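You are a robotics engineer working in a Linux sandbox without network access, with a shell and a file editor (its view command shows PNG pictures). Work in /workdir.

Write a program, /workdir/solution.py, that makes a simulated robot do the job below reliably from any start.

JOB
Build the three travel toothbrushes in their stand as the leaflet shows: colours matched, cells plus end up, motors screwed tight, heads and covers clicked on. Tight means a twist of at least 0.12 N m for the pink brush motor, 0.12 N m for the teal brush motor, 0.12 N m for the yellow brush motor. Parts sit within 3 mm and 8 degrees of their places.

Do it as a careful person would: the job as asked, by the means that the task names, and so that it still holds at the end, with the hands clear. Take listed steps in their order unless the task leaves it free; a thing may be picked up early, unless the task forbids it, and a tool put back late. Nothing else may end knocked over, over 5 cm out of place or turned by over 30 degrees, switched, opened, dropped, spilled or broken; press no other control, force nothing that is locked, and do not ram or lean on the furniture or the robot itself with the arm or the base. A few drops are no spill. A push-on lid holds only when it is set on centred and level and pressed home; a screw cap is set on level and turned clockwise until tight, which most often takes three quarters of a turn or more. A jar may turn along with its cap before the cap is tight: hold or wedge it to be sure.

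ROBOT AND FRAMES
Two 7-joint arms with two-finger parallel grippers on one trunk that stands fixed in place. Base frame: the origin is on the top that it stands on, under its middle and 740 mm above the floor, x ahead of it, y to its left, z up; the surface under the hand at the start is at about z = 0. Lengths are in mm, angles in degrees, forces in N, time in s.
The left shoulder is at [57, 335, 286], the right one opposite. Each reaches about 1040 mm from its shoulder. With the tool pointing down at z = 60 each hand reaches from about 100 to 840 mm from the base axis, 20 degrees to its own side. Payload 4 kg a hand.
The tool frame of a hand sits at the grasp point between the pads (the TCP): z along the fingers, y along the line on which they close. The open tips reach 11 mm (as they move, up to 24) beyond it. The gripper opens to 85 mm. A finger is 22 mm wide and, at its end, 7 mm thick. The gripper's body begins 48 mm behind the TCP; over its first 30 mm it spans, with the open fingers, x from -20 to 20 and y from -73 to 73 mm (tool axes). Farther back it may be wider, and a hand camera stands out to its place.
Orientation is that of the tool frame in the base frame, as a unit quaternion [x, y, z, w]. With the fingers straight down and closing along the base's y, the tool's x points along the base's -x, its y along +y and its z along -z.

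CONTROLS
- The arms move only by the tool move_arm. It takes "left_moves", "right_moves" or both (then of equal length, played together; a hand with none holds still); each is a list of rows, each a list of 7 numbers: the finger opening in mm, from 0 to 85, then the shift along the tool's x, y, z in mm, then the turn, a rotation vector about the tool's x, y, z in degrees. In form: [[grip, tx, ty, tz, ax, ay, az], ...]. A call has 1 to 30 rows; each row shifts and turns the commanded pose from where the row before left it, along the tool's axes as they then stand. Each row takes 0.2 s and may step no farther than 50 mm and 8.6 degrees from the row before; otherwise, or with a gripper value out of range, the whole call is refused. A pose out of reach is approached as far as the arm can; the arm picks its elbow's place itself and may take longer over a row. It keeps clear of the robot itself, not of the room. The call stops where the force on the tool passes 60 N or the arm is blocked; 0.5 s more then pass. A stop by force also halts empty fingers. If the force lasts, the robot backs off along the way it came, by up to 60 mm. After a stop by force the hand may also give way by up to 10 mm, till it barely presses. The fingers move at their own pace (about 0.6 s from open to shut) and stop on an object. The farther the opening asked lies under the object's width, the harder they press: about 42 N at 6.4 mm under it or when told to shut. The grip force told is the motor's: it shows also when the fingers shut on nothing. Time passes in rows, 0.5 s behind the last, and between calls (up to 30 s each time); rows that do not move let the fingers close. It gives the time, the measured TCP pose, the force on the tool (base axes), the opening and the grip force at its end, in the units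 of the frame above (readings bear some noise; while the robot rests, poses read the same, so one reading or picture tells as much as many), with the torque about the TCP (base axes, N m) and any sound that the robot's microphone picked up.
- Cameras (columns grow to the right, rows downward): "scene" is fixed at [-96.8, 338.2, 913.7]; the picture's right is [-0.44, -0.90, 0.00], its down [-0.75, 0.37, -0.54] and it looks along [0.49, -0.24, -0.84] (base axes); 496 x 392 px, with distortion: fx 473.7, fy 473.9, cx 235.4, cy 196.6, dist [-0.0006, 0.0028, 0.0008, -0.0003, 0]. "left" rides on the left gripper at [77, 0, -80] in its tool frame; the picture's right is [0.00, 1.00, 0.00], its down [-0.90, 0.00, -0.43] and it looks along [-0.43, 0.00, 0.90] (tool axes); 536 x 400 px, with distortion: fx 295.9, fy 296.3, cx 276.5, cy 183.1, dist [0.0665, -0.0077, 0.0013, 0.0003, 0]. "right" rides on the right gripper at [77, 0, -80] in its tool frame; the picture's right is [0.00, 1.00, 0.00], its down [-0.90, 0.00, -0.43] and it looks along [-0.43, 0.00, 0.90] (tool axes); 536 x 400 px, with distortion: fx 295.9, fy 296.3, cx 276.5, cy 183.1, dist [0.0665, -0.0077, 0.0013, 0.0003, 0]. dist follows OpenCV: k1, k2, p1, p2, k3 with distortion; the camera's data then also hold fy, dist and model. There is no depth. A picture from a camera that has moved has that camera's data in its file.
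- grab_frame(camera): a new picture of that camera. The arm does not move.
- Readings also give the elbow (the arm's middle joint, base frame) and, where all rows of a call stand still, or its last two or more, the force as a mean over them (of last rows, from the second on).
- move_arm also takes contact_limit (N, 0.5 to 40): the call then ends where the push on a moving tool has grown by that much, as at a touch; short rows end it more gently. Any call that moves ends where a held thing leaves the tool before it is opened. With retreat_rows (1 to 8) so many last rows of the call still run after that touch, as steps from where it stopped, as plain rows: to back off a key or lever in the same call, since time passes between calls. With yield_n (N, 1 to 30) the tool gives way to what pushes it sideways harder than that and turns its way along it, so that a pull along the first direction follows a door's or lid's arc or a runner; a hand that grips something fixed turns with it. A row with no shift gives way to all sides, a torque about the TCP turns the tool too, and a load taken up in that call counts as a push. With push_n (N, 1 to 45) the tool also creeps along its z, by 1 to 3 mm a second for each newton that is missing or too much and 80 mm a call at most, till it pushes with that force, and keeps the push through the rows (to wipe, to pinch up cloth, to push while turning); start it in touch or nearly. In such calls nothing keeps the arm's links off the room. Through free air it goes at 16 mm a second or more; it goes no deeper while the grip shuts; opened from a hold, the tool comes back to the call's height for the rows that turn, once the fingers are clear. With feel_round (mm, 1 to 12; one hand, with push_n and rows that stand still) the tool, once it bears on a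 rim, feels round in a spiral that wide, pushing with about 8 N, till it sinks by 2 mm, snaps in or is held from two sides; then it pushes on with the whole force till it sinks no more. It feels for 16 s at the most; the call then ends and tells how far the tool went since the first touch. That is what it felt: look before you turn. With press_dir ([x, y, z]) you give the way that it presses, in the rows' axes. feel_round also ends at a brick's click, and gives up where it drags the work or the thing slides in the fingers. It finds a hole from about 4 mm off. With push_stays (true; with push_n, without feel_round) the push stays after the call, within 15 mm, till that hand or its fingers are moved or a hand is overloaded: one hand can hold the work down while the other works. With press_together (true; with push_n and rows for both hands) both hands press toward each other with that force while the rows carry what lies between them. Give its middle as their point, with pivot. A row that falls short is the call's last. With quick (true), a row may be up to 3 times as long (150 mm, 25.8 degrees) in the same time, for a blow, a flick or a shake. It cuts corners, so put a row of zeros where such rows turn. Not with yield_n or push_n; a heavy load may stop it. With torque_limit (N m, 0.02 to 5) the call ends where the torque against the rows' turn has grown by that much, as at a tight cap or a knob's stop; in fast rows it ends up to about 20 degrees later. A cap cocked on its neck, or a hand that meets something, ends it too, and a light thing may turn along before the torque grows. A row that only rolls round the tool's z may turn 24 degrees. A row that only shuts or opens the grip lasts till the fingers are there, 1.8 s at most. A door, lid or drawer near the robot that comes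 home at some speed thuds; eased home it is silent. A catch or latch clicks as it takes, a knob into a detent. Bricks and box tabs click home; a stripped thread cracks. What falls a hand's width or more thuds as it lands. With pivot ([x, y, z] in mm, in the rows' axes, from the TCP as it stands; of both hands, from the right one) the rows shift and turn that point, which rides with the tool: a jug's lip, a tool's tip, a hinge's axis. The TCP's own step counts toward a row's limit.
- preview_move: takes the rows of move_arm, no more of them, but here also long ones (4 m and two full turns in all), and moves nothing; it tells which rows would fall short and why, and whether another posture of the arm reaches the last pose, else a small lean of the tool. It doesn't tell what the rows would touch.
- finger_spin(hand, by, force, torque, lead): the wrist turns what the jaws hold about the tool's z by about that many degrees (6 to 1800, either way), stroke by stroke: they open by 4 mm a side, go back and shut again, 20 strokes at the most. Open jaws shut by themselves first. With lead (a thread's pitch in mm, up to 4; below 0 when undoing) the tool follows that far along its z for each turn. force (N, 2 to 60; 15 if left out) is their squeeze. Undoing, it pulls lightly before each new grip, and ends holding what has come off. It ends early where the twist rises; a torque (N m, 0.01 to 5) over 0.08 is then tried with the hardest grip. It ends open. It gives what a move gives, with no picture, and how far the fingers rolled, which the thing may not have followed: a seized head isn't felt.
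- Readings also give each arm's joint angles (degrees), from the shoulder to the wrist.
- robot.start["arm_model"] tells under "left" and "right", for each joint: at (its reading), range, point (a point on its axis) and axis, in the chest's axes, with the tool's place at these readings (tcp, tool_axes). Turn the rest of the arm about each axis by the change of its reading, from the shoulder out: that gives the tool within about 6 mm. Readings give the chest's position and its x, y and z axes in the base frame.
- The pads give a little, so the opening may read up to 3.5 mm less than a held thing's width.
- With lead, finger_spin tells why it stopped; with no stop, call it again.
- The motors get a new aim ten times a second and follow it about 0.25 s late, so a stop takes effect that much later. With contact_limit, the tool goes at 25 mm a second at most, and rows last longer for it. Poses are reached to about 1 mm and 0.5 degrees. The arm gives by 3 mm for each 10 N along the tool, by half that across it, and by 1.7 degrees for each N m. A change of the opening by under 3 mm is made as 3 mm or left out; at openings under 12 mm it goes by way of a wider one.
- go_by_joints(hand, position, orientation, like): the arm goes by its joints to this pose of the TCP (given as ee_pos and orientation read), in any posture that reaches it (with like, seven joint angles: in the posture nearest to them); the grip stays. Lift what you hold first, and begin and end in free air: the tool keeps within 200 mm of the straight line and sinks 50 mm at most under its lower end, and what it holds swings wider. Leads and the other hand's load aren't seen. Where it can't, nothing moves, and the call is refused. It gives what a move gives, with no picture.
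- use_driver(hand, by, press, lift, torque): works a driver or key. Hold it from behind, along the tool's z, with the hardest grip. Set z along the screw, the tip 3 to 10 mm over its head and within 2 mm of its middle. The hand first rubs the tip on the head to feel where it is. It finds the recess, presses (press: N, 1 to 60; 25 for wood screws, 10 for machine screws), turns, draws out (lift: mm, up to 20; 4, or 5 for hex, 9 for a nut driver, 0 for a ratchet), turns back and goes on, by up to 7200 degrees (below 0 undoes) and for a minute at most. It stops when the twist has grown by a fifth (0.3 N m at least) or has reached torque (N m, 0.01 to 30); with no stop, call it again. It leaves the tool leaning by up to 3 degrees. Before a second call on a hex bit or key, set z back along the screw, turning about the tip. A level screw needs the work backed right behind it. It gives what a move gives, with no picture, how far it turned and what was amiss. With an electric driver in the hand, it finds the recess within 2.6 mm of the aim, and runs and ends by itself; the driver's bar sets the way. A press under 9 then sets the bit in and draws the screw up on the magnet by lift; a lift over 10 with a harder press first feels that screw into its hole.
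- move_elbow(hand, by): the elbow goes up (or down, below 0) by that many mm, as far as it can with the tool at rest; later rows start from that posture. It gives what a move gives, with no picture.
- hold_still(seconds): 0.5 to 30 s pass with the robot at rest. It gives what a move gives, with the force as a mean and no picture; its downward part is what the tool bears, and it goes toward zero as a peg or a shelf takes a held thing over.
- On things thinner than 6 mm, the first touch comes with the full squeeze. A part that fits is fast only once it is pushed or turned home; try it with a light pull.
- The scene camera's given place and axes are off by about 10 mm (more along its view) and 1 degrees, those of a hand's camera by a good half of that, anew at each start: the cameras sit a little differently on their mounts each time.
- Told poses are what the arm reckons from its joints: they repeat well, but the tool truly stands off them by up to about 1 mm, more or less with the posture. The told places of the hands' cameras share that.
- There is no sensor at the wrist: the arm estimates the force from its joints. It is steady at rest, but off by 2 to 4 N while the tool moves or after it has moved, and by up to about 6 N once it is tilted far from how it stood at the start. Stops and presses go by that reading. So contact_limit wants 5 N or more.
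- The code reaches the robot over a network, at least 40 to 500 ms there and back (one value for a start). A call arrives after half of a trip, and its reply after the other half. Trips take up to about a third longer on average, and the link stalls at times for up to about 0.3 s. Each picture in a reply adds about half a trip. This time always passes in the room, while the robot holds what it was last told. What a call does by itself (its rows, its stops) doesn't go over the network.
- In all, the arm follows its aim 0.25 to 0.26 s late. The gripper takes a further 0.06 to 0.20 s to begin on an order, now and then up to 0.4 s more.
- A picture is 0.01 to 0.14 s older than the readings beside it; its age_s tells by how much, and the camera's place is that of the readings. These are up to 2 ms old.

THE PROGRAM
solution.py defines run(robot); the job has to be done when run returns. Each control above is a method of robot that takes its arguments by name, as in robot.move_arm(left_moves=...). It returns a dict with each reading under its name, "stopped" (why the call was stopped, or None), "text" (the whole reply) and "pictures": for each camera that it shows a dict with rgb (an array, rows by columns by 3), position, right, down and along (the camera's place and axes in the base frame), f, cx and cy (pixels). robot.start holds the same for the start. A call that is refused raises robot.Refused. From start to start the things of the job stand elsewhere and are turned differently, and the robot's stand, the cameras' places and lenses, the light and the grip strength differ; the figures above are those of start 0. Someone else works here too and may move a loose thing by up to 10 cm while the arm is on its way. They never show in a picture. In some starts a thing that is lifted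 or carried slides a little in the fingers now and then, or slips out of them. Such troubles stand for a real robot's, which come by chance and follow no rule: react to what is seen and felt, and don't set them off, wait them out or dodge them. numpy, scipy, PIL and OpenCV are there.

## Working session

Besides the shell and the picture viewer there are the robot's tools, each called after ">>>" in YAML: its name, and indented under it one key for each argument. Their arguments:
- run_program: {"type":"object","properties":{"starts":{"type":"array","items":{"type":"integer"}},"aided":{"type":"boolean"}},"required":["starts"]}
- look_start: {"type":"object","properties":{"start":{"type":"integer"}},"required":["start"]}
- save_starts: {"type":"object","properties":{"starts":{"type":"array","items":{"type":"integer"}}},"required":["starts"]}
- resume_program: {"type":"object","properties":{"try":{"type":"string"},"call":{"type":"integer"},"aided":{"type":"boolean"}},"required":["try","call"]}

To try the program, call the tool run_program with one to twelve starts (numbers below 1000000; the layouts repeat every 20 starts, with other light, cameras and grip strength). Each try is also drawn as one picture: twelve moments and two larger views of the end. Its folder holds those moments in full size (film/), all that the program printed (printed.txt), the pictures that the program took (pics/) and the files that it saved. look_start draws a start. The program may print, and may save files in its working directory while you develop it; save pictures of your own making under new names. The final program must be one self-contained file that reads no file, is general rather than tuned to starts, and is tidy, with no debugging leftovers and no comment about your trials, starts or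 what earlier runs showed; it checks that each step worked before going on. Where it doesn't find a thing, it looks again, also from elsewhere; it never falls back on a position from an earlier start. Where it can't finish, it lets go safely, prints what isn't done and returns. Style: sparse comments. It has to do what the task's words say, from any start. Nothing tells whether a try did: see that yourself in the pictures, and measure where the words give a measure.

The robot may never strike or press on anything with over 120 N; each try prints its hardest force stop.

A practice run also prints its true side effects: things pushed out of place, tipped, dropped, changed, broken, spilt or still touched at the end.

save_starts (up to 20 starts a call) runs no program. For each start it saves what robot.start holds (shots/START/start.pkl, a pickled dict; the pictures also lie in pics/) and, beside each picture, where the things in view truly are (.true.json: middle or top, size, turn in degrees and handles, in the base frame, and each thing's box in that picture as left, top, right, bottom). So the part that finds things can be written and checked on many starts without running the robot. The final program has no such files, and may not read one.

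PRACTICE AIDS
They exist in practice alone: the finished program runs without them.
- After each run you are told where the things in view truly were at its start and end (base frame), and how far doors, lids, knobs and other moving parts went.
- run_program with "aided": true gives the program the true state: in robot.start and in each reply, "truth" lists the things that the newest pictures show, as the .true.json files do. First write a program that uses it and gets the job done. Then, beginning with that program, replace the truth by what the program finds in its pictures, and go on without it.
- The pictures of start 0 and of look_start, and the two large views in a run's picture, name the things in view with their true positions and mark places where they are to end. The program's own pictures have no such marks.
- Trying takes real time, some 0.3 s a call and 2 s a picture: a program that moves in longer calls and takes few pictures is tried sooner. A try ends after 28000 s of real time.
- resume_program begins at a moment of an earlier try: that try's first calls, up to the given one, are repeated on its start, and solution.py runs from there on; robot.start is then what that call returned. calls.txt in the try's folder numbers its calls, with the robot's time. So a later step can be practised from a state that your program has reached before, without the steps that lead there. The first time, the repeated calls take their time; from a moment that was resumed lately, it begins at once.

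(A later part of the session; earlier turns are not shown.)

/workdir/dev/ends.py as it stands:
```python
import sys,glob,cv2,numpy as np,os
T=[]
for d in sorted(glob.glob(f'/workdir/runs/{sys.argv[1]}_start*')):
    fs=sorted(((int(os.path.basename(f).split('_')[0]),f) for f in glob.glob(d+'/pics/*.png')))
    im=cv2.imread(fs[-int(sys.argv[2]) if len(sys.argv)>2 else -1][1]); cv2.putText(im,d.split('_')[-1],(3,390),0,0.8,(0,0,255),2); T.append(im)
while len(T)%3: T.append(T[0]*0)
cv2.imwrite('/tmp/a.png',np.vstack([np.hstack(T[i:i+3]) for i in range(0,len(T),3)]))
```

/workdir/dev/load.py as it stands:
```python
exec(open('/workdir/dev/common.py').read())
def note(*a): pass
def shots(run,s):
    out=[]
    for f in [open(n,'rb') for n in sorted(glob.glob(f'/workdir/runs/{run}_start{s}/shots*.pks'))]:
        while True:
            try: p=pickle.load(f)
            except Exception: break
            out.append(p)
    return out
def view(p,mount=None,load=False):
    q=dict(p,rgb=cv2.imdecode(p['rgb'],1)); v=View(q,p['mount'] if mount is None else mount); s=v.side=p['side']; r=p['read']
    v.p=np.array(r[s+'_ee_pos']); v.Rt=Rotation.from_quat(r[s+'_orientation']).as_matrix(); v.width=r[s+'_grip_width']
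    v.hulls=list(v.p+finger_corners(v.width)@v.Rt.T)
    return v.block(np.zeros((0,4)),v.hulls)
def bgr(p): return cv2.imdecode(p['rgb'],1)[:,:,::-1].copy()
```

>>> run_program:
  starts: [247,248,249,250,251,252,253,254,255,256]
  aided: false

```text
start 247: the program ran to its end; ended at 291 s after 138 calls; force stops 0; side effects: none; picture: runs/046_start247/film.png
truly, at the start (base frame, mm): stone toothbrush stand middle [412.0, 9.0, 12.0], turned -175.0 degrees; pink brush handle middle [347.0, 85.0, 29.0], turned 172.0 degrees; battery cell middle [845.0, -69.0, 25.0], turned -177.0 degrees; black seal ring middle [726.0, 49.0, 18.0], turned 179.0 degrees; teal brush handle middle [486.0, 181.0, 29.0], turned 57.0 degrees; battery cell middle [675.0, -83.0, 7.0], turned -104.0 degrees; black seal ring middle [666.0, 42.0, 19.0], turned -176.0 degrees; yellow brush handle middle [403.0, -82.0, 30.0], turned 96.0 degrees; battery cell middle [460.0, -62.0, 25.0], turned -91.0 degrees; black seal ring middle [608.0, 38.0, 19.0], turned -175.0 degrees; pink brush motor middle [288.0, 213.0, 13.0], turned -179.0 degrees; pink brush head middle [162.0, 58.0, 42.0], turned -178.0 degrees; pink brush cover middle [9.0, 119.0, 13.0], turned -163.0 degrees; teal brush motor middle [464.0, 103.0, 13.0], turned -1.0 degrees; teal brush head middle [104.0, 56.0, 42.0], turned -178.0 degrees; yellow brush motor middle [307.0, 149.0, 13.0], turned -165.0 degrees
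truly, at the end (base frame, mm): stone toothbrush stand middle [412.0, 9.0, 12.0], turned -175.0 degrees; pink brush handle middle [347.0, 85.0, 29.0], turned 172.0 degrees; battery cell middle [845.0, -69.0, 25.0], turned -177.0 degrees; black seal ring middle [726.0, 49.0, 18.0], turned 179.0 degrees; teal brush handle middle [486.0, 181.0, 29.0], turned 57.0 degrees; battery cell middle [675.0, -83.0, 7.0], turned -104.0 degrees; black seal ring middle [666.0, 42.0, 19.0], turned -176.0 degrees; yellow brush handle middle [403.0, -82.0, 30.0], turned 96.0 degrees; battery cell middle [460.0, -62.0, 25.0], turned -91.0 degrees; black seal ring middle [608.0, 38.0, 19.0], turned -175.0 degrees; pink brush motor middle [288.0, 213.0, 13.0], turned -179.0 degrees; pink brush head middle [162.0, 58.0, 42.0], turned -178.0 degrees; pink brush cover middle [9.0, 119.0, 13.0], turned -163.0 degrees; teal brush motor middle [464.0, 103.0, 13.0], turned -1.0 degrees; teal brush head middle [104.0, 56.0, 42.0], turned -178.0 degrees; teal brush cover middle [317.0, -116.0, 13.0], turned -106.0 degrees
Stopped, as the stand or the leaflet isn't to be seen. Not done: pink handle, teal handle, yellow handle, pink cell, teal cell, yellow cell, pink ring, teal ring, yellow ring, pink motor, teal motor, yellow motor, pink head, teal head, yellow head, pink cover, teal cover, yellow cover.

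start 248: the program ran to its end; ended at 2963 s after 1414 calls; force stops 0; side effects: none; picture: runs/046_start248/film.png
truly, at the start (base frame, mm): stone toothbrush stand middle [262.0, 203.0, 12.0], turned -96.0 degrees; pink brush handle middle [150.0, 396.0, 29.0], turned 122.0 degrees; battery cell middle [165.0, 552.0, 25.0], turned -165.0 degrees; black seal ring middle [271.0, 525.0, 19.0], turned -65.0 degrees; teal brush handle middle [183.0, 258.0, 29.0], turned -122.0 degrees; battery cell middle [208.0, 394.0, 25.0], turned 61.0 degrees; black seal ring middle [296.0, 473.0, 19.0], turned -65.0 degrees; yellow brush handle middle [386.0, 277.0, 29.0], turned 146.0 degrees; battery cell middle [161.0, 354.0, 25.0], turned 12.0 degrees; black seal ring middle [320.0, 421.0, 19.0], turned -65.0 degrees; pink brush motor middle [158.0, 176.0, 13.0], turned 147.0 degrees; pink brush head middle [220.0, -84.0, 42.0], turned -86.0 degrees; pink brush cover middle [8.0, 155.0, 13.0], turned -116.0 degrees; teal brush motor middle [381.0, 94.0, 13.0], turned 78.0 degrees; teal brush head middle [224.0, -142.0, 42.0], turned -86.0 degrees; teal brush cover middle [137.0, 58.0, 13.0], turned 85.0 degrees
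truly, at the end (base frame, mm): stone toothbrush stand middle [264.0, 207.0, 12.0], turned -97.0 degrees; pink brush handle middle [272.0, 276.0, 33.0], turned 80.0 degrees; black seal ring middle [272.0, 276.0, 50.0], turned -92.0 degrees; teal brush handle middle [264.0, 207.0, 33.0], turned -136.0 degrees; black seal ring middle [255.0, 138.0, 50.0], turned -90.0 degrees; yellow brush handle middle [255.0, 137.0, 33.0], turned 147.0 degrees; black seal ring middle [263.0, 208.0, 50.0], turned -32.0 degrees; pink brush motor middle [272.0, 276.0, 83.0], turned 34.0 degrees; pink brush head middle [272.0, 276.0, 134.0], turned -175.0 degrees; pink brush cover middle [272.0, 276.0, 134.0], turned 86.0 degrees; teal brush motor middle [264.0, 207.0, 83.0], turned 43.0 degrees; teal brush head middle [263.0, 207.0, 134.0], turned -56.0 degrees; teal brush cover middle [264.0, 207.0, 134.0], turned -15.0 degrees; yellow brush motor middle [255.0, 137.0, 83.0], turned -18.0 degrees; yellow brush head middle [255.0, 137.0, 134.0], turned -104.0 degrees; yellow brush cover middle [255.0, 137.0, 134.0], turned -5.0 degrees
pink brush, cover: the part slipped out of the fingers
pink brush, cover: the part slipped out of the fingers
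All three toothbrushes are built.

start 249: the program ran to its end; ended at 2289 s after 1289 calls; force stops 0; side effects: none; picture: runs/046_start249/film.png
truly, at the start (base frame, mm): stone toothbrush stand middle [405.0, 32.0, 12.0], turned 177.0 degrees; pink brush handle middle [444.0, -78.0, 29.0], turned -132.0 degrees; battery cell middle [810.0, 3.0, 25.0], turned -30.0 degrees; black seal ring middle [704.0, -20.0, 19.0], turned -178.0 degrees; teal brush handle middle [652.0, 301.0, 29.0], turned 152.0 degrees; battery cell middle [639.0, 151.0, 25.0], turned 5.0 degrees; black seal ring middle [646.0, -22.0, 19.0], turned -178.0 degrees; yellow brush handle middle [582.0, 116.0, 29.0], turned -141.0 degrees; battery cell middle [518.0, 130.0, 25.0], turned -95.0 degrees; black seal ring middle [588.0, -24.0, 19.0], turned -178.0 degrees; pink brush motor middle [336.0, 182.0, 13.0], turned -102.0 degrees; pink brush head middle [173.0, -17.0, 42.0], turned 170.0 degrees; pink brush cover middle [55.0, -102.0, 13.0], turned 156.0 degrees; teal brush motor middle [181.0, 190.0, 13.0], turned 158.0 degrees; teal brush head middle [116.0, -7.0, 42.0], turned 170.0 degrees; teal brush cover middle [174.0, 71.0, 13.0], turned 42.0 degrees
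truly, at the end (base frame, mm): stone toothbrush stand middle [406.0, 33.0, 12.0], turned 177.0 degrees; pink brush handle middle [476.0, 29.0, 33.0], turned -109.0 degrees; black seal ring middle [338.0, 36.0, 50.0], turned 124.0 degrees; teal brush handle middle [406.0, 33.0, 33.0], turned 116.0 degrees; black seal ring middle [476.0, 29.0, 50.0], turned -170.0 degrees; yellow brush handle middle [337.0, 37.0, 33.0], turned 166.0 degrees; black seal ring middle [405.0, 33.0, 50.0], turned -173.0 degrees; pink brush motor middle [476.0, 29.0, 83.0], turned 50.0 degrees; pink brush head middle [476.0, 29.0, 134.0], turned 170.0 degrees; pink brush cover middle [476.0, 29.0, 134.0], turned 71.0 degrees; teal brush motor middle [406.0, 33.0, 83.0], turned 126.0 degrees; teal brush head middle [406.0, 33.0, 135.0], turned 140.0 degrees; teal brush cover middle [406.0, 33.0, 134.0], turned 167.0 degrees; yellow brush motor middle [337.0, 37.0, 83.0], turned 125.0 degrees; yellow brush head middle [337.0, 36.0, 134.0], turned -85.0 degrees; yellow brush cover middle [337.0, 37.0, 134.0], turned -87.0 degrees
teal brush, motor: the teal motor has slid in the fingers
All three toothbrushes are built.

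start 250: the program ran to its end; ended at 2425 s after 1366 calls; force stops 0; side effects: none; picture: runs/046_start250/film.png
truly, at the start (base frame, mm): stone toothbrush stand middle [237.0, 5.0, 12.0], turned -102.0 degrees; pink brush handle middle [313.0, 382.0, 29.0], turned -130.0 degrees; battery cell middle [188.0, 323.0, 25.0], turned -78.0 degrees; black seal ring middle [334.0, 268.0, 19.0], turned -90.0 degrees; teal brush handle middle [475.0, 129.0, 29.0], turned -178.0 degrees; battery cell middle [280.0, 219.0, 25.0], turned 159.0 degrees; black seal ring middle [334.0, 210.0, 19.0], turned -90.0 degrees; yellow brush handle middle [483.0, -37.0, 29.0], turned 1.0 degrees; battery cell middle [370.0, 11.0, 25.0], turned -14.0 degrees; black seal ring middle [334.0, 152.0, 19.0], turned -90.0 degrees; pink brush motor middle [188.0, -356.0, 13.0], turned 80.0 degrees; pink brush head middle [315.0, -306.0, 42.0], turned -91.0 degrees; pink brush cover middle [433.0, -151.0, 13.0], turned -87.0 degrees; teal brush motor middle [406.0, -52.0, 13.0], turned 131.0 degrees; teal brush head middle [313.0, -364.0, 42.0], turned -91.0 degrees; teal brush cover middle [57.0, -128.0, 13.0], turned -174.0 degrees
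truly, at the end (base frame, mm): stone toothbrush stand middle [239.0, 5.0, 12.0], turned -102.0 degrees; pink brush handle middle [254.0, 74.0, 33.0], turned 172.0 degrees; black seal ring middle [254.0, 74.0, 50.0], turned -81.0 degrees; teal brush handle middle [239.0, 5.0, 33.0], turned 124.0 degrees; black seal ring middle [224.0, -64.0, 50.0], turned -68.0 degrees; yellow brush handle middle [225.0, -64.0, 33.0], turned -21.0 degrees; black seal ring middle [240.0, 5.0, 50.0], turned -45.0 degrees; pink brush motor middle [254.0, 74.0, 83.0], turned -4.0 degrees; pink brush head middle [254.0, 74.0, 135.0], turned 105.0 degrees; pink brush cover middle [254.0, 74.0, 134.0], turned 165.0 degrees; teal brush motor middle [239.0, 5.0, 83.0], turned -18.0 degrees; teal brush head middle [239.0, 5.0, 134.0], turned -107.0 degrees; teal brush cover middle [239.0, 5.0, 134.0], turned -21.0 degrees; yellow brush motor middle [225.0, -64.0, 83.0], turned -130.0 degrees; yellow brush head middle [224.0, -64.0, 134.0], turned -106.0 degrees; yellow brush cover middle [225.0, -64.0, 134.0], turned -38.0 degrees
teal brush, motor: the part slipped out of the fingers
yellow brush, motor: the yellow motor isn't between the fingers
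pink brush, head: the pink head has slid in the fingers
yellow brush, cover: the part slipped out of the fingers
All three toothbrushes are built.

start 251: the program ran to its end; ended at 2327 s after 1246 calls; force stops 0; side effects: none; picture: runs/046_start251/film.png
truly, at the start (base frame, mm): stone toothbrush stand middle [434.0, 26.0, 12.0], turned -92.0 degrees; pink brush handle middle [657.0, 263.0, 29.0], turned 52.0 degrees; battery cell middle [768.0, -8.0, 33.0], turned -133.0 degrees; black seal ring middle [725.0, 16.0, 19.0], turned -145.0 degrees; teal brush handle middle [544.0, 33.0, 29.0], turned 110.0 degrees; battery cell middle [669.0, 98.0, 25.0], turned -37.0 degrees; black seal ring middle [678.0, -17.0, 19.0], turned -145.0 degrees; yellow brush handle middle [750.0, 98.0, 29.0], turned 146.0 degrees; battery cell middle [503.0, -34.0, 25.0], turned 44.0 degrees; black seal ring middle [630.0, -51.0, 19.0], turned -145.0 degrees; pink brush motor middle [317.0, -12.0, 13.0], turned -110.0 degrees; pink brush head middle [160.0, 16.0, 42.0], turned -180.0 degrees; pink brush cover middle [15.0, 124.0, 13.0], turned 10.0 degrees; teal brush motor middle [305.0, -106.0, 13.0], turned -83.0 degrees; teal brush head middle [102.0, 16.0, 42.0], turned -180.0 degrees; teal brush cover middle [5.0, -153.0, 13.0], turned 169.0 degrees
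truly, at the end (base frame, mm): stone toothbrush stand middle [435.0, 25.0, 12.0], turned -92.0 degrees; pink brush handle middle [439.0, 94.0, 33.0], turned 27.0 degrees; black seal ring middle [439.0, 95.0, 50.0], turned 173.0 degrees; teal brush handle middle [436.0, 25.0, 33.0], turned 98.0 degrees; black seal ring middle [433.0, -45.0, 50.0], turned -156.0 degrees; yellow brush handle middle [433.0, -45.0, 33.0], turned -178.0 degrees; black seal ring middle [436.0, 26.0, 50.0], turned -143.0 degrees; pink brush motor middle [439.0, 94.0, 83.0], turned 48.0 degrees; pink brush head middle [439.0, 95.0, 134.0], turned 179.0 degrees; pink brush cover middle [439.0, 94.0, 134.0], turned 150.0 degrees; teal brush motor middle [436.0, 25.0, 83.0], turned 47.0 degrees; teal brush head middle [436.0, 25.0, 134.0], turned -122.0 degrees; teal brush cover middle [436.0, 25.0, 134.0], turned 170.0 degrees; yellow brush motor middle [433.0, -45.0, 83.0], turned 88.0 degrees; yellow brush head middle [433.0, -45.0, 134.0], turned -164.0 degrees; yellow brush cover middle [433.0, -45.0, 134.0], turned -135.0 degrees
All three toothbrushes are built.

start 252: the program ran to its end; ended at 2741 s after 1330 calls; force stops 0; side effects: none; picture: runs/046_start252/film.png
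truly, at the start (base frame, mm): stone toothbrush stand middle [423.0, -6.0, 12.0], turned -16.0 degrees; pink brush handle middle [434.0, 131.0, 29.0], turned 75.0 degrees; battery cell middle [688.0, 94.0, 25.0], turned 65.0 degrees; black seal ring middle [725.0, 32.0, 19.0], turned -178.0 degrees; teal brush handle middle [831.0, 14.0, 29.0], turned 143.0 degrees; battery cell middle [596.0, -104.0, 25.0], turned 118.0 degrees; black seal ring middle [667.0, 30.0, 19.0], turned -178.0 degrees; yellow brush handle middle [448.0, -123.0, 29.0], turned 54.0 degrees; battery cell middle [580.0, 103.0, 25.0], turned -44.0 degrees; black seal ring middle [609.0, 28.0, 19.0], turned -178.0 degrees; pink brush motor middle [214.0, 103.0, 13.0], turned 92.0 degrees; pink brush head middle [180.0, 5.0, 42.0], turned -178.0 degrees; pink brush cover middle [331.0, 224.0, 13.0], turned -82.0 degrees; teal brush motor middle [365.0, 114.0, 13.0], turned -155.0 degrees; teal brush head middle [122.0, 4.0, 42.0], turned -178.0 degrees; teal brush cover middle [79.0, -129.0, 13.0], turned -5.0 degrees
truly, at the end (base frame, mm): stone toothbrush stand middle [425.0, -7.0, 12.0], turned -16.0 degrees; pink brush handle middle [358.0, 11.0, 33.0], turned 64.0 degrees; black seal ring middle [358.0, 11.0, 50.0], turned -146.0 degrees; teal brush handle middle [425.0, -7.0, 33.0], turned 20.0 degrees; black seal ring middle [493.0, -27.0, 50.0], turned -180.0 degrees; yellow brush handle middle [493.0, -27.0, 33.0], turned 84.0 degrees; black seal ring middle [425.0, -7.0, 50.0], turned -166.0 degrees; pink brush motor middle [358.0, 11.0, 83.0], turned -169.0 degrees; pink brush head middle [358.0, 11.0, 134.0], turned -165.0 degrees; pink brush cover middle [358.0, 11.0,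 134.0], turned 76.0 degrees; teal brush motor middle [425.0, -7.0, 83.0], turned 55.0 degrees; teal brush head middle [425.0, -7.0, 134.0], turned -134.0 degrees; teal brush cover middle [425.0, -7.0, 134.0], turned 74.0 degrees; yellow brush motor middle [493.0, -27.0, 83.0], turned 55.0 degrees; yellow brush head middle [493.0, -27.0, 134.0], turned 151.0 degrees; yellow brush cover middle [493.0, -27.0, 134.0], turned 60.0 degrees
yellow brush, motor: the yellow motor has slid in the fingers
pink brush, motor: the pink motor has slid in the fingers
pink brush, motor: the part slipped out of the fingers
All three toothbrushes are built.

start 253: the program ran to its end; ended at 1935 s after 1137 calls; force stops 0; side effects: none; picture: runs/046_start253/film.png
truly, at the start (base frame, mm): stone toothbrush stand middle [401.0, 24.0, 12.0], turned -100.0 degrees; pink brush handle middle [224.0, -2.0, 29.0], turned 83.0 degrees; battery cell middle [61.0, -120.0, 25.0], turned -59.0 degrees; black seal ring middle [173.0, 61.0, 19.0], turned 1.0 degrees; teal brush handle middle [258.0, -68.0, 29.0], turned 133.0 degrees; battery cell middle [161.0, 13.0, 25.0], turned 180.0 degrees; black seal ring middle [231.0, 62.0, 19.0], turned 1.0 degrees; yellow brush handle middle [287.0, -139.0, 29.0], turned -27.0 degrees; battery cell middle [309.0, 7.0, 25.0], turned 112.0 degrees; black seal ring middle [289.0, 62.0, 19.0], turned 1.0 degrees; pink brush motor middle [535.0, -83.0, 13.0], turned 77.0 degrees; pink brush head middle [667.0, 63.0, 42.0], turned 15.0 degrees; pink brush cover middle [406.0, -284.0, 13.0], turned -12.0 degrees; teal brush motor middle [524.0, 42.0, 13.0], turned -69.0 degrees; teal brush head middle [723.0, 79.0, 42.0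], turned 15.0 degrees; teal brush cover middle [635.0, -87.0, 13.0], turned 67.0 degrees
truly, at the end (base frame, mm): stone toothbrush stand middle [402.0, 24.0, 12.0], turned -101.0 degrees; pink brush handle middle [415.0, 93.0, 33.0], turned 113.0 degrees; black seal ring middle [415.0, 94.0, 50.0], turned -45.0 degrees; teal brush handle middle [402.0, 24.0, 33.0], turned 159.0 degrees; black seal ring middle [390.0, -44.0, 50.0], turned -43.0 degrees; yellow brush handle middle [389.0, -44.0, 33.0], turned -10.0 degrees; black seal ring middle [402.0, 24.0, 50.0], turned -5.0 degrees; pink brush motor middle [415.0, 93.0, 83.0], turned -1.0 degrees; pink brush head middle [415.0, 93.0, 134.0], turned 45.0 degrees; pink brush cover middle [415.0, 93.0, 134.0], turned 135.0 degrees; teal brush motor middle [402.0, 24.0, 83.0], turned 126.0 degrees; teal brush head middle [402.0, 24.0, 134.0], turned 1.0 degrees; teal brush cover middle [402.0, 24.0, 134.0], turned 174.0 degrees; yellow brush motor middle [389.0, -44.0, 83.0], turned -136.0 degrees; yellow brush head middle [389.0, -45.0, 134.0], turned -15.0 degrees; yellow brush cover middle [389.0, -44.0, 134.0], turned -136.0 degrees
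All three toothbrushes are built.

start 254: the program ran to its end; ended at 2076 s after 1226 calls; force stops 0; side effects: none; picture: runs/046_start254/film.png
truly, at the start (base frame, mm): stone toothbrush stand middle [436.0, 61.0, 12.0], turned -169.0 degrees; pink brush handle middle [769.0, 98.0, 29.0], turned -166.0 degrees; battery cell middle [601.0, 186.0, 25.0], turned -158.0 degrees; black seal ring middle [738.0, 36.0, 19.0], turned -176.0 degrees; teal brush handle middle [507.0, 170.0, 29.0], turned -65.0 degrees; battery cell middle [659.0, -38.0, 33.0], turned -1.0 degrees; black seal ring middle [680.0, 32.0, 19.0], turned -176.0 degrees; yellow brush handle middle [546.0, -25.0, 29.0], turned -95.0 degrees; battery cell middle [464.0, -45.0, 25.0], turned 173.0 degrees; black seal ring middle [623.0, 28.0, 19.0], turned -176.0 degrees; pink brush motor middle [310.0, -116.0, 13.0], turned -55.0 degrees; pink brush head middle [220.0, 23.0, 42.0], turned -177.0 degrees; pink brush cover middle [121.0, 170.0, 13.0], turned 147.0 degrees; teal brush motor middle [402.0, -45.0, 13.0], turned 158.0 degrees; teal brush head middle [162.0, 19.0, 42.0], turned -177.0 degrees; teal brush cover middle [48.0, -129.0, 13.0], turned -29.0 degrees
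truly, at the end (base frame, mm): stone toothbrush stand middle [436.0, 59.0, 12.0], turned -169.0 degrees; pink brush handle middle [505.0, 72.0, 33.0], turned -161.0 degrees; black seal ring middle [505.0, 73.0, 50.0], turned -157.0 degrees; teal brush handle middle [437.0, 59.0, 33.0], turned -73.0 degrees; black seal ring middle [368.0, 44.0, 50.0], turned 176.0 degrees; yellow brush handle middle [368.0, 45.0, 33.0], turned -105.0 degrees; black seal ring middle [436.0, 59.0, 50.0], turned 176.0 degrees; pink brush motor middle [505.0, 72.0, 83.0], turned 162.0 degrees; pink brush head middle [505.0, 72.0, 134.0], turned -117.0 degrees; pink brush cover middle [505.0, 72.0, 134.0], turned -153.0 degrees; teal brush motor middle [437.0, 59.0, 83.0], turned -121.0 degrees; teal brush head middle [437.0, 59.0, 134.0], turned -164.0 degrees; teal brush cover middle [437.0, 59.0, 134.0], turned 91.0 degrees; yellow brush motor middle [368.0, 45.0, 83.0], turned -105.0 degrees; yellow brush head middle [368.0, 45.0, 134.0], turned -177.0 degrees; yellow brush cover middle [368.0, 45.0, 134.0], turned -135.0 degrees
pink brush, motor: the pink motor isn't between the fingers
All three toothbrushes are built.

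start 255: the program ran to its end; ended at 2167 s after 1209 calls; force stops 0; side effects: none; picture: runs/046_start255/film.png
truly, at the start (base frame, mm): stone toothbrush stand middle [251.0, 229.0, 12.0], turned -15.0 degrees; pink brush handle middle [325.0, 125.0, 29.0], turned -177.0 degrees; battery cell middle [164.0, 544.0, 25.0], turned -11.0 degrees; black seal ring middle [425.0, 450.0, 19.0], turned -97.0 degrees; teal brush handle middle [190.0, 326.0, 29.0], turned 55.0 degrees; battery cell middle [458.0, 405.0, 33.0], turned 157.0 degrees; black seal ring middle [417.0, 393.0, 19.0], turned -97.0 degrees; yellow brush handle middle [360.0, 522.0, 29.0], turned -109.0 degrees; battery cell middle [278.0, 93.0, 25.0], turned -86.0 degrees; black seal ring middle [410.0, 335.0, 19.0], turned -97.0 degrees; pink brush motor middle [385.0, 38.0, 13.0], turned 114.0 degrees; pink brush head middle [254.0, -127.0, 42.0], turned -92.0 degrees; pink brush cover middle [116.0, 41.0, 13.0], turned 169.0 degrees; teal brush motor middle [162.0, -147.0, 13.0], turned 160.0 degrees; teal brush head middle [253.0, -185.0, 42.0], turned -92.0 degrees; teal brush cover middle [478.0, 176.0, 13.0], turned 61.0 degrees
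truly, at the end (base frame, mm): stone toothbrush stand middle [252.0, 229.0, 12.0], turned -15.0 degrees; pink brush handle middle [185.0, 247.0, 33.0], turned -142.0 degrees; black seal ring middle [185.0, 246.0, 50.0], turned -92.0 degrees; teal brush handle middle [253.0, 229.0, 33.0], turned 53.0 degrees; yellow brush handle middle [320.0, 211.0, 33.0], turned -80.0 degrees; black seal ring middle [253.0, 229.0, 50.0], turned -87.0 degrees; pink brush motor middle [185.0, 247.0, 83.0], turned -103.0 degrees; pink brush head middle [185.0, 247.0, 134.0], turned -113.0 degrees; pink brush cover middle [185.0, 247.0, 134.0], turned -107.0 degrees; teal brush motor middle [253.0, 229.0, 83.0], turned -90.0 degrees; teal brush head middle [253.0, 229.0, 134.0], turned -31.0 degrees; teal brush cover middle [253.0, 229.0, 134.0], turned -103.0 degrees; yellow brush motor middle [320.0, 211.0, 83.0], turned -23.0 degrees; yellow brush head middle [320.0, 211.0, 134.0], turned -61.0 degrees; yellow brush cover middle [320.0, 211.0, 134.0], turned -163.0 degrees
All three toothbrushes are built.

start 256: the program ran to its end; ended at 2293 s after 1248 calls; force stops 0; side effects: none; picture: runs/046_start256/film.png
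truly, at the start (base frame, mm): stone toothbrush stand middle [444.0, 59.0, 12.0], turned 180.0 degrees; pink brush handle middle [398.0, -51.0, 29.0], turned -173.0 degrees; battery cell middle [733.0, 126.0, 25.0], turned 21.0 degrees; black seal ring middle [638.0, -21.0, 19.0], turned -179.0 degrees; teal brush handle middle [606.0, -133.0, 29.0], turned 50.0 degrees; battery cell middle [455.0, 136.0, 25.0], turned -140.0 degrees; black seal ring middle [580.0, -22.0, 19.0], turned -179.0 degrees; yellow brush handle middle [312.0, -35.0, 29.0], turned 17.0 degrees; battery cell middle [265.0, 143.0, 25.0], turned -137.0 degrees; black seal ring middle [522.0, -23.0, 19.0], turned -179.0 degrees; pink brush motor middle [317.0, -114.0, 13.0], turned -38.0 degrees; pink brush head middle [162.0, -9.0, 42.0], turned -174.0 degrees; pink brush cover middle [222.0, 210.0, 13.0], turned 151.0 degrees; teal brush motor middle [71.0, 91.0, 13.0], turned -32.0 degrees; teal brush head middle [105.0, -15.0, 42.0], turned -174.0 degrees; teal brush cover middle [182.0, 106.0, 13.0], turned -99.0 degrees
truly, at the end (base frame, mm): stone toothbrush stand middle [444.0, 58.0, 12.0], turned 180.0 degrees; pink brush handle middle [514.0, 58.0, 33.0], turned -162.0 degrees; black seal ring middle [444.0, 58.0, 50.0], turned -166.0 degrees; teal brush handle middle [444.0, 58.0, 33.0], turned 81.0 degrees; yellow brush handle middle [374.0, 59.0, 33.0], turned 43.0 degrees; black seal ring middle [514.0, 57.0, 50.0], turned -170.0 degrees; pink brush motor middle [514.0, 58.0, 83.0], turned 25.0 degrees; pink brush head middle [514.0, 58.0, 134.0], turned -148.0 degrees; pink brush cover middle [514.0, 58.0, 134.0], turned 56.0 degrees; teal brush motor middle [444.0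, 58.0, 83.0], turned -67.0 degrees; teal brush head middle [444.0, 58.0, 134.0], turned -114.0 degrees; teal brush cover middle [444.0, 58.0, 134.0], turned 90.0 degrees; yellow brush motor middle [374.0, 59.0, 83.0], turned 152.0 degrees; yellow brush head middle [374.0, 59.0, 134.0], turned -156.0 degrees; yellow brush cover middle [374.0, 59.0, 134.0], turned -117.0 degrees
All three toothbrushes are built.
```

```bash
cd /workdir && cmp solution.py runs/046_start248/solution.py && echo same; ls runs | tail -15; python3 dev/ends.py 046 && cp /tmp/a.png /tmp/ends046.png
```

```text
same
042_start246
043_start243
043_start246
044_start246
045_start246
046_start247
046_start248
046_start249
046_start250
046_start251
046_start252
046_start253
046_start254
046_start255
046_start256
```

```bash
cd /workdir && python3 dev/cells.py 046 "{248:((272,276),(255,137)),249:((476,29),(337,37)),250:((254,74),(225,-64)),251:((439,94),(433,-45)),252:((358,11),(493,-27)),253:((415,93),(389,-44)),254:((505,72),(368,45)),255:((185,247),(320,211)),256:((514,58),(374,59))}" && cp /tmp/a.png /tmp/cells046.png
```

```text
(no output)
```

View /tmp/ends046.png

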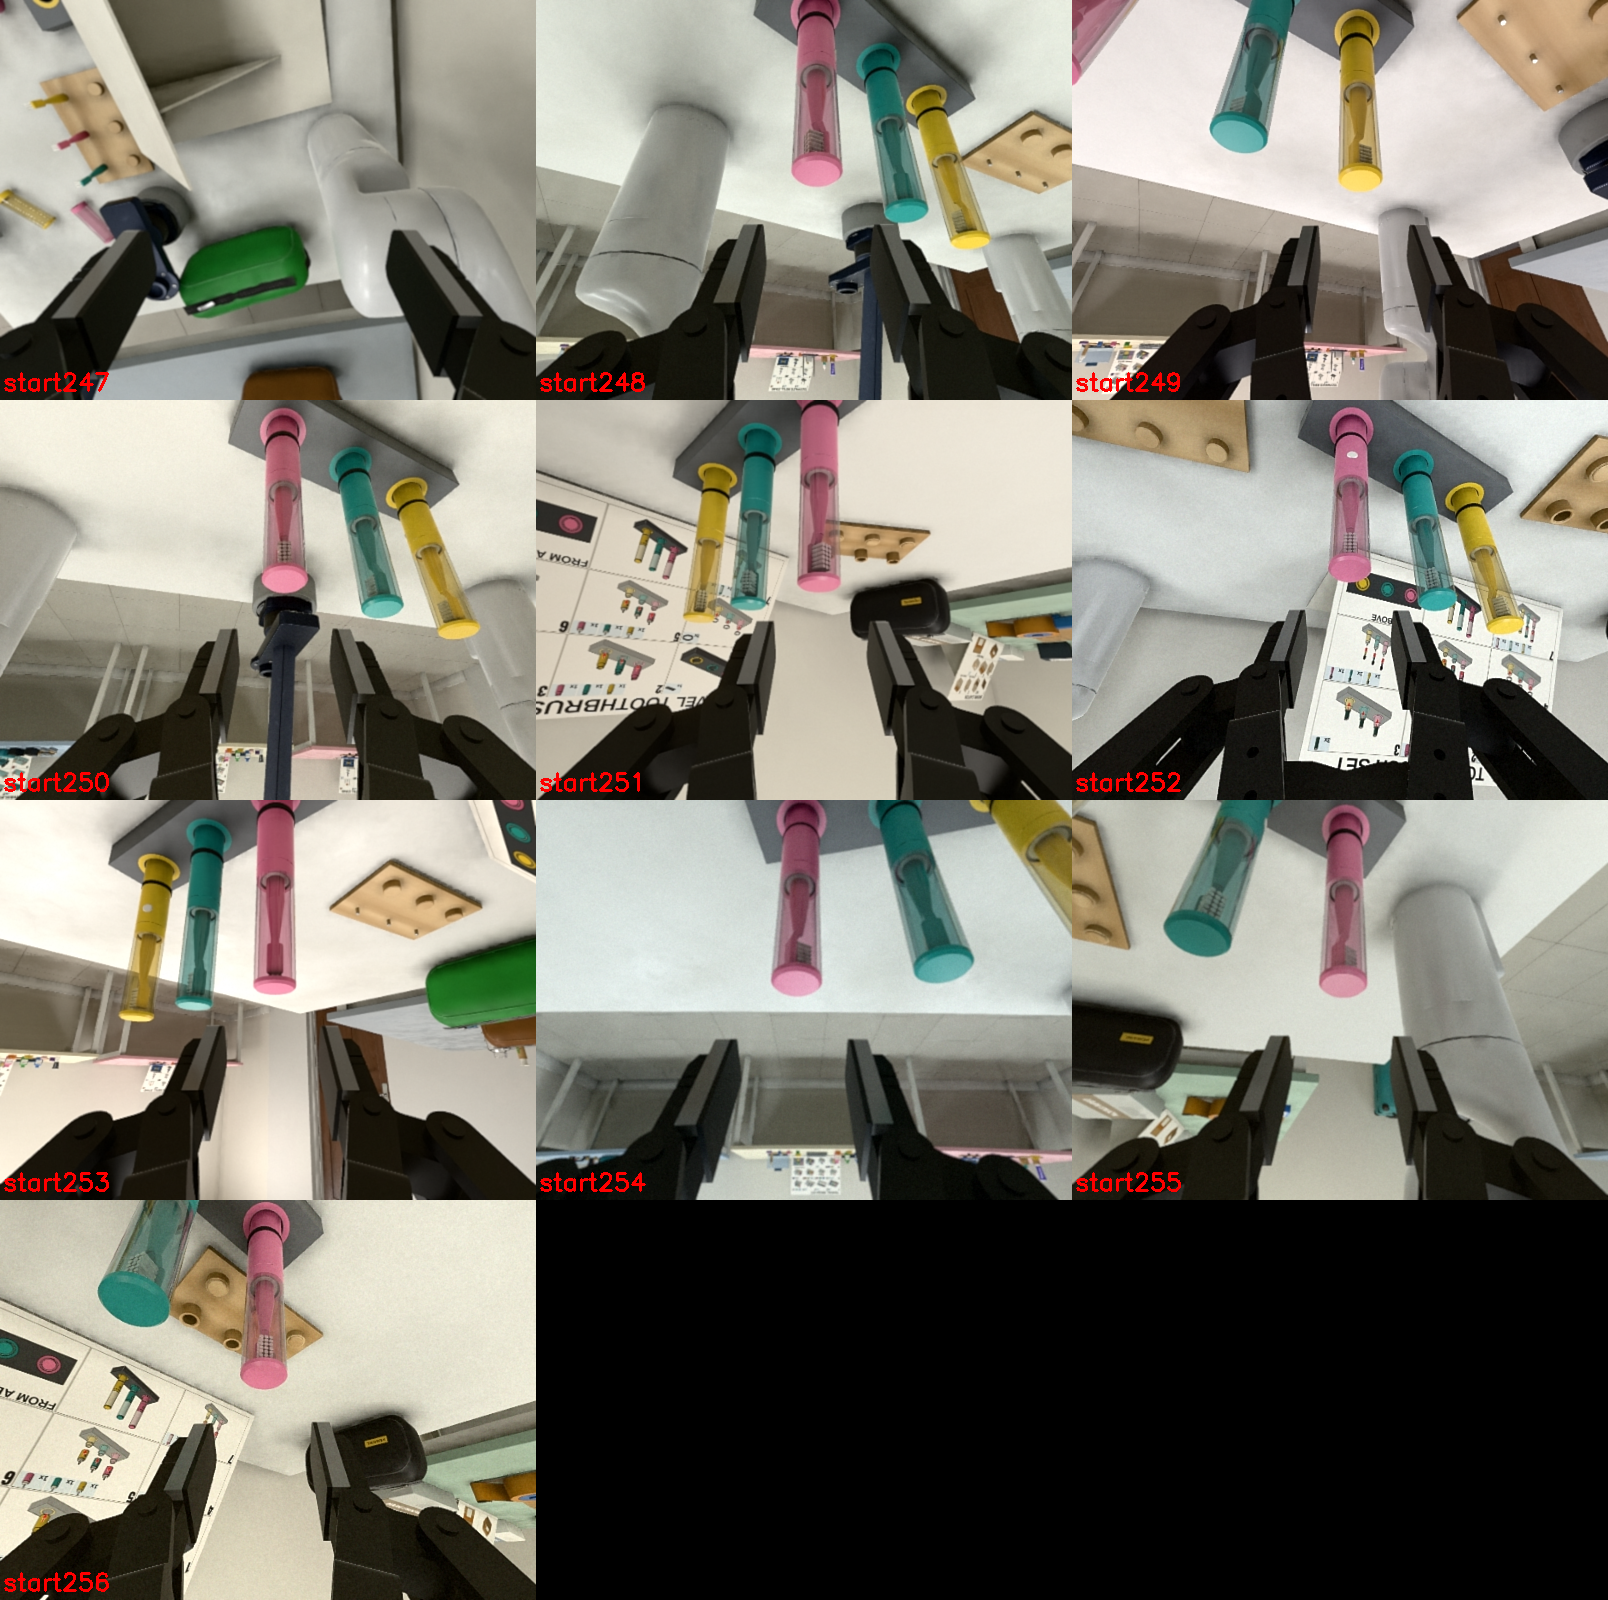

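View /tmp/cells046.png

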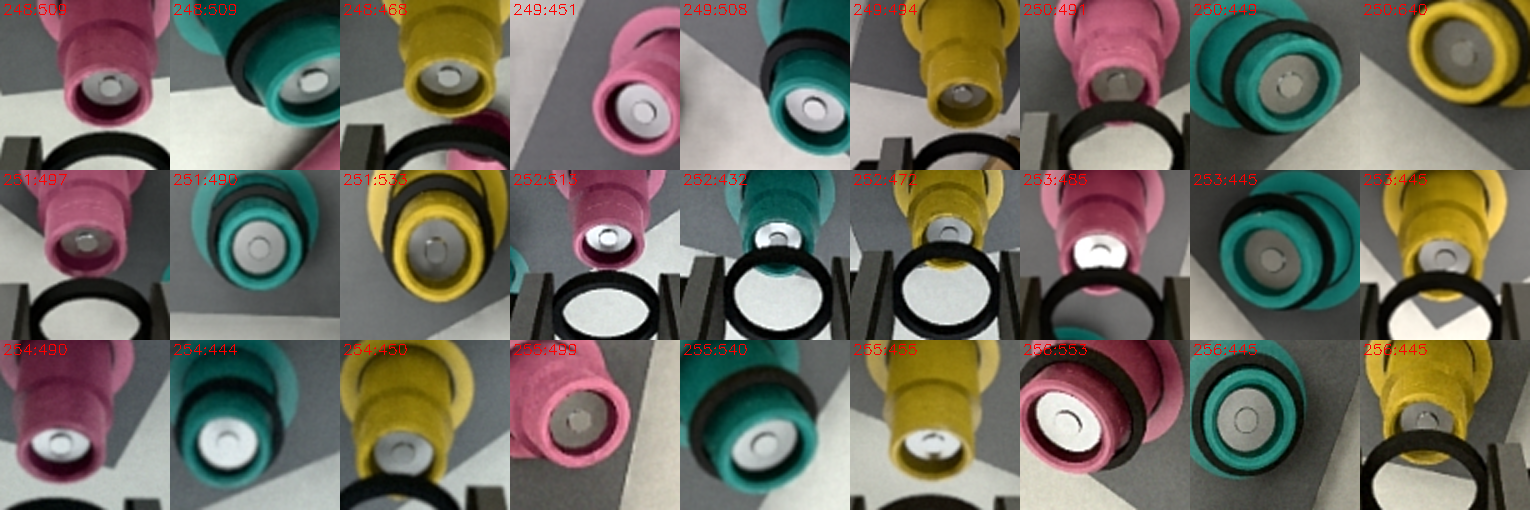

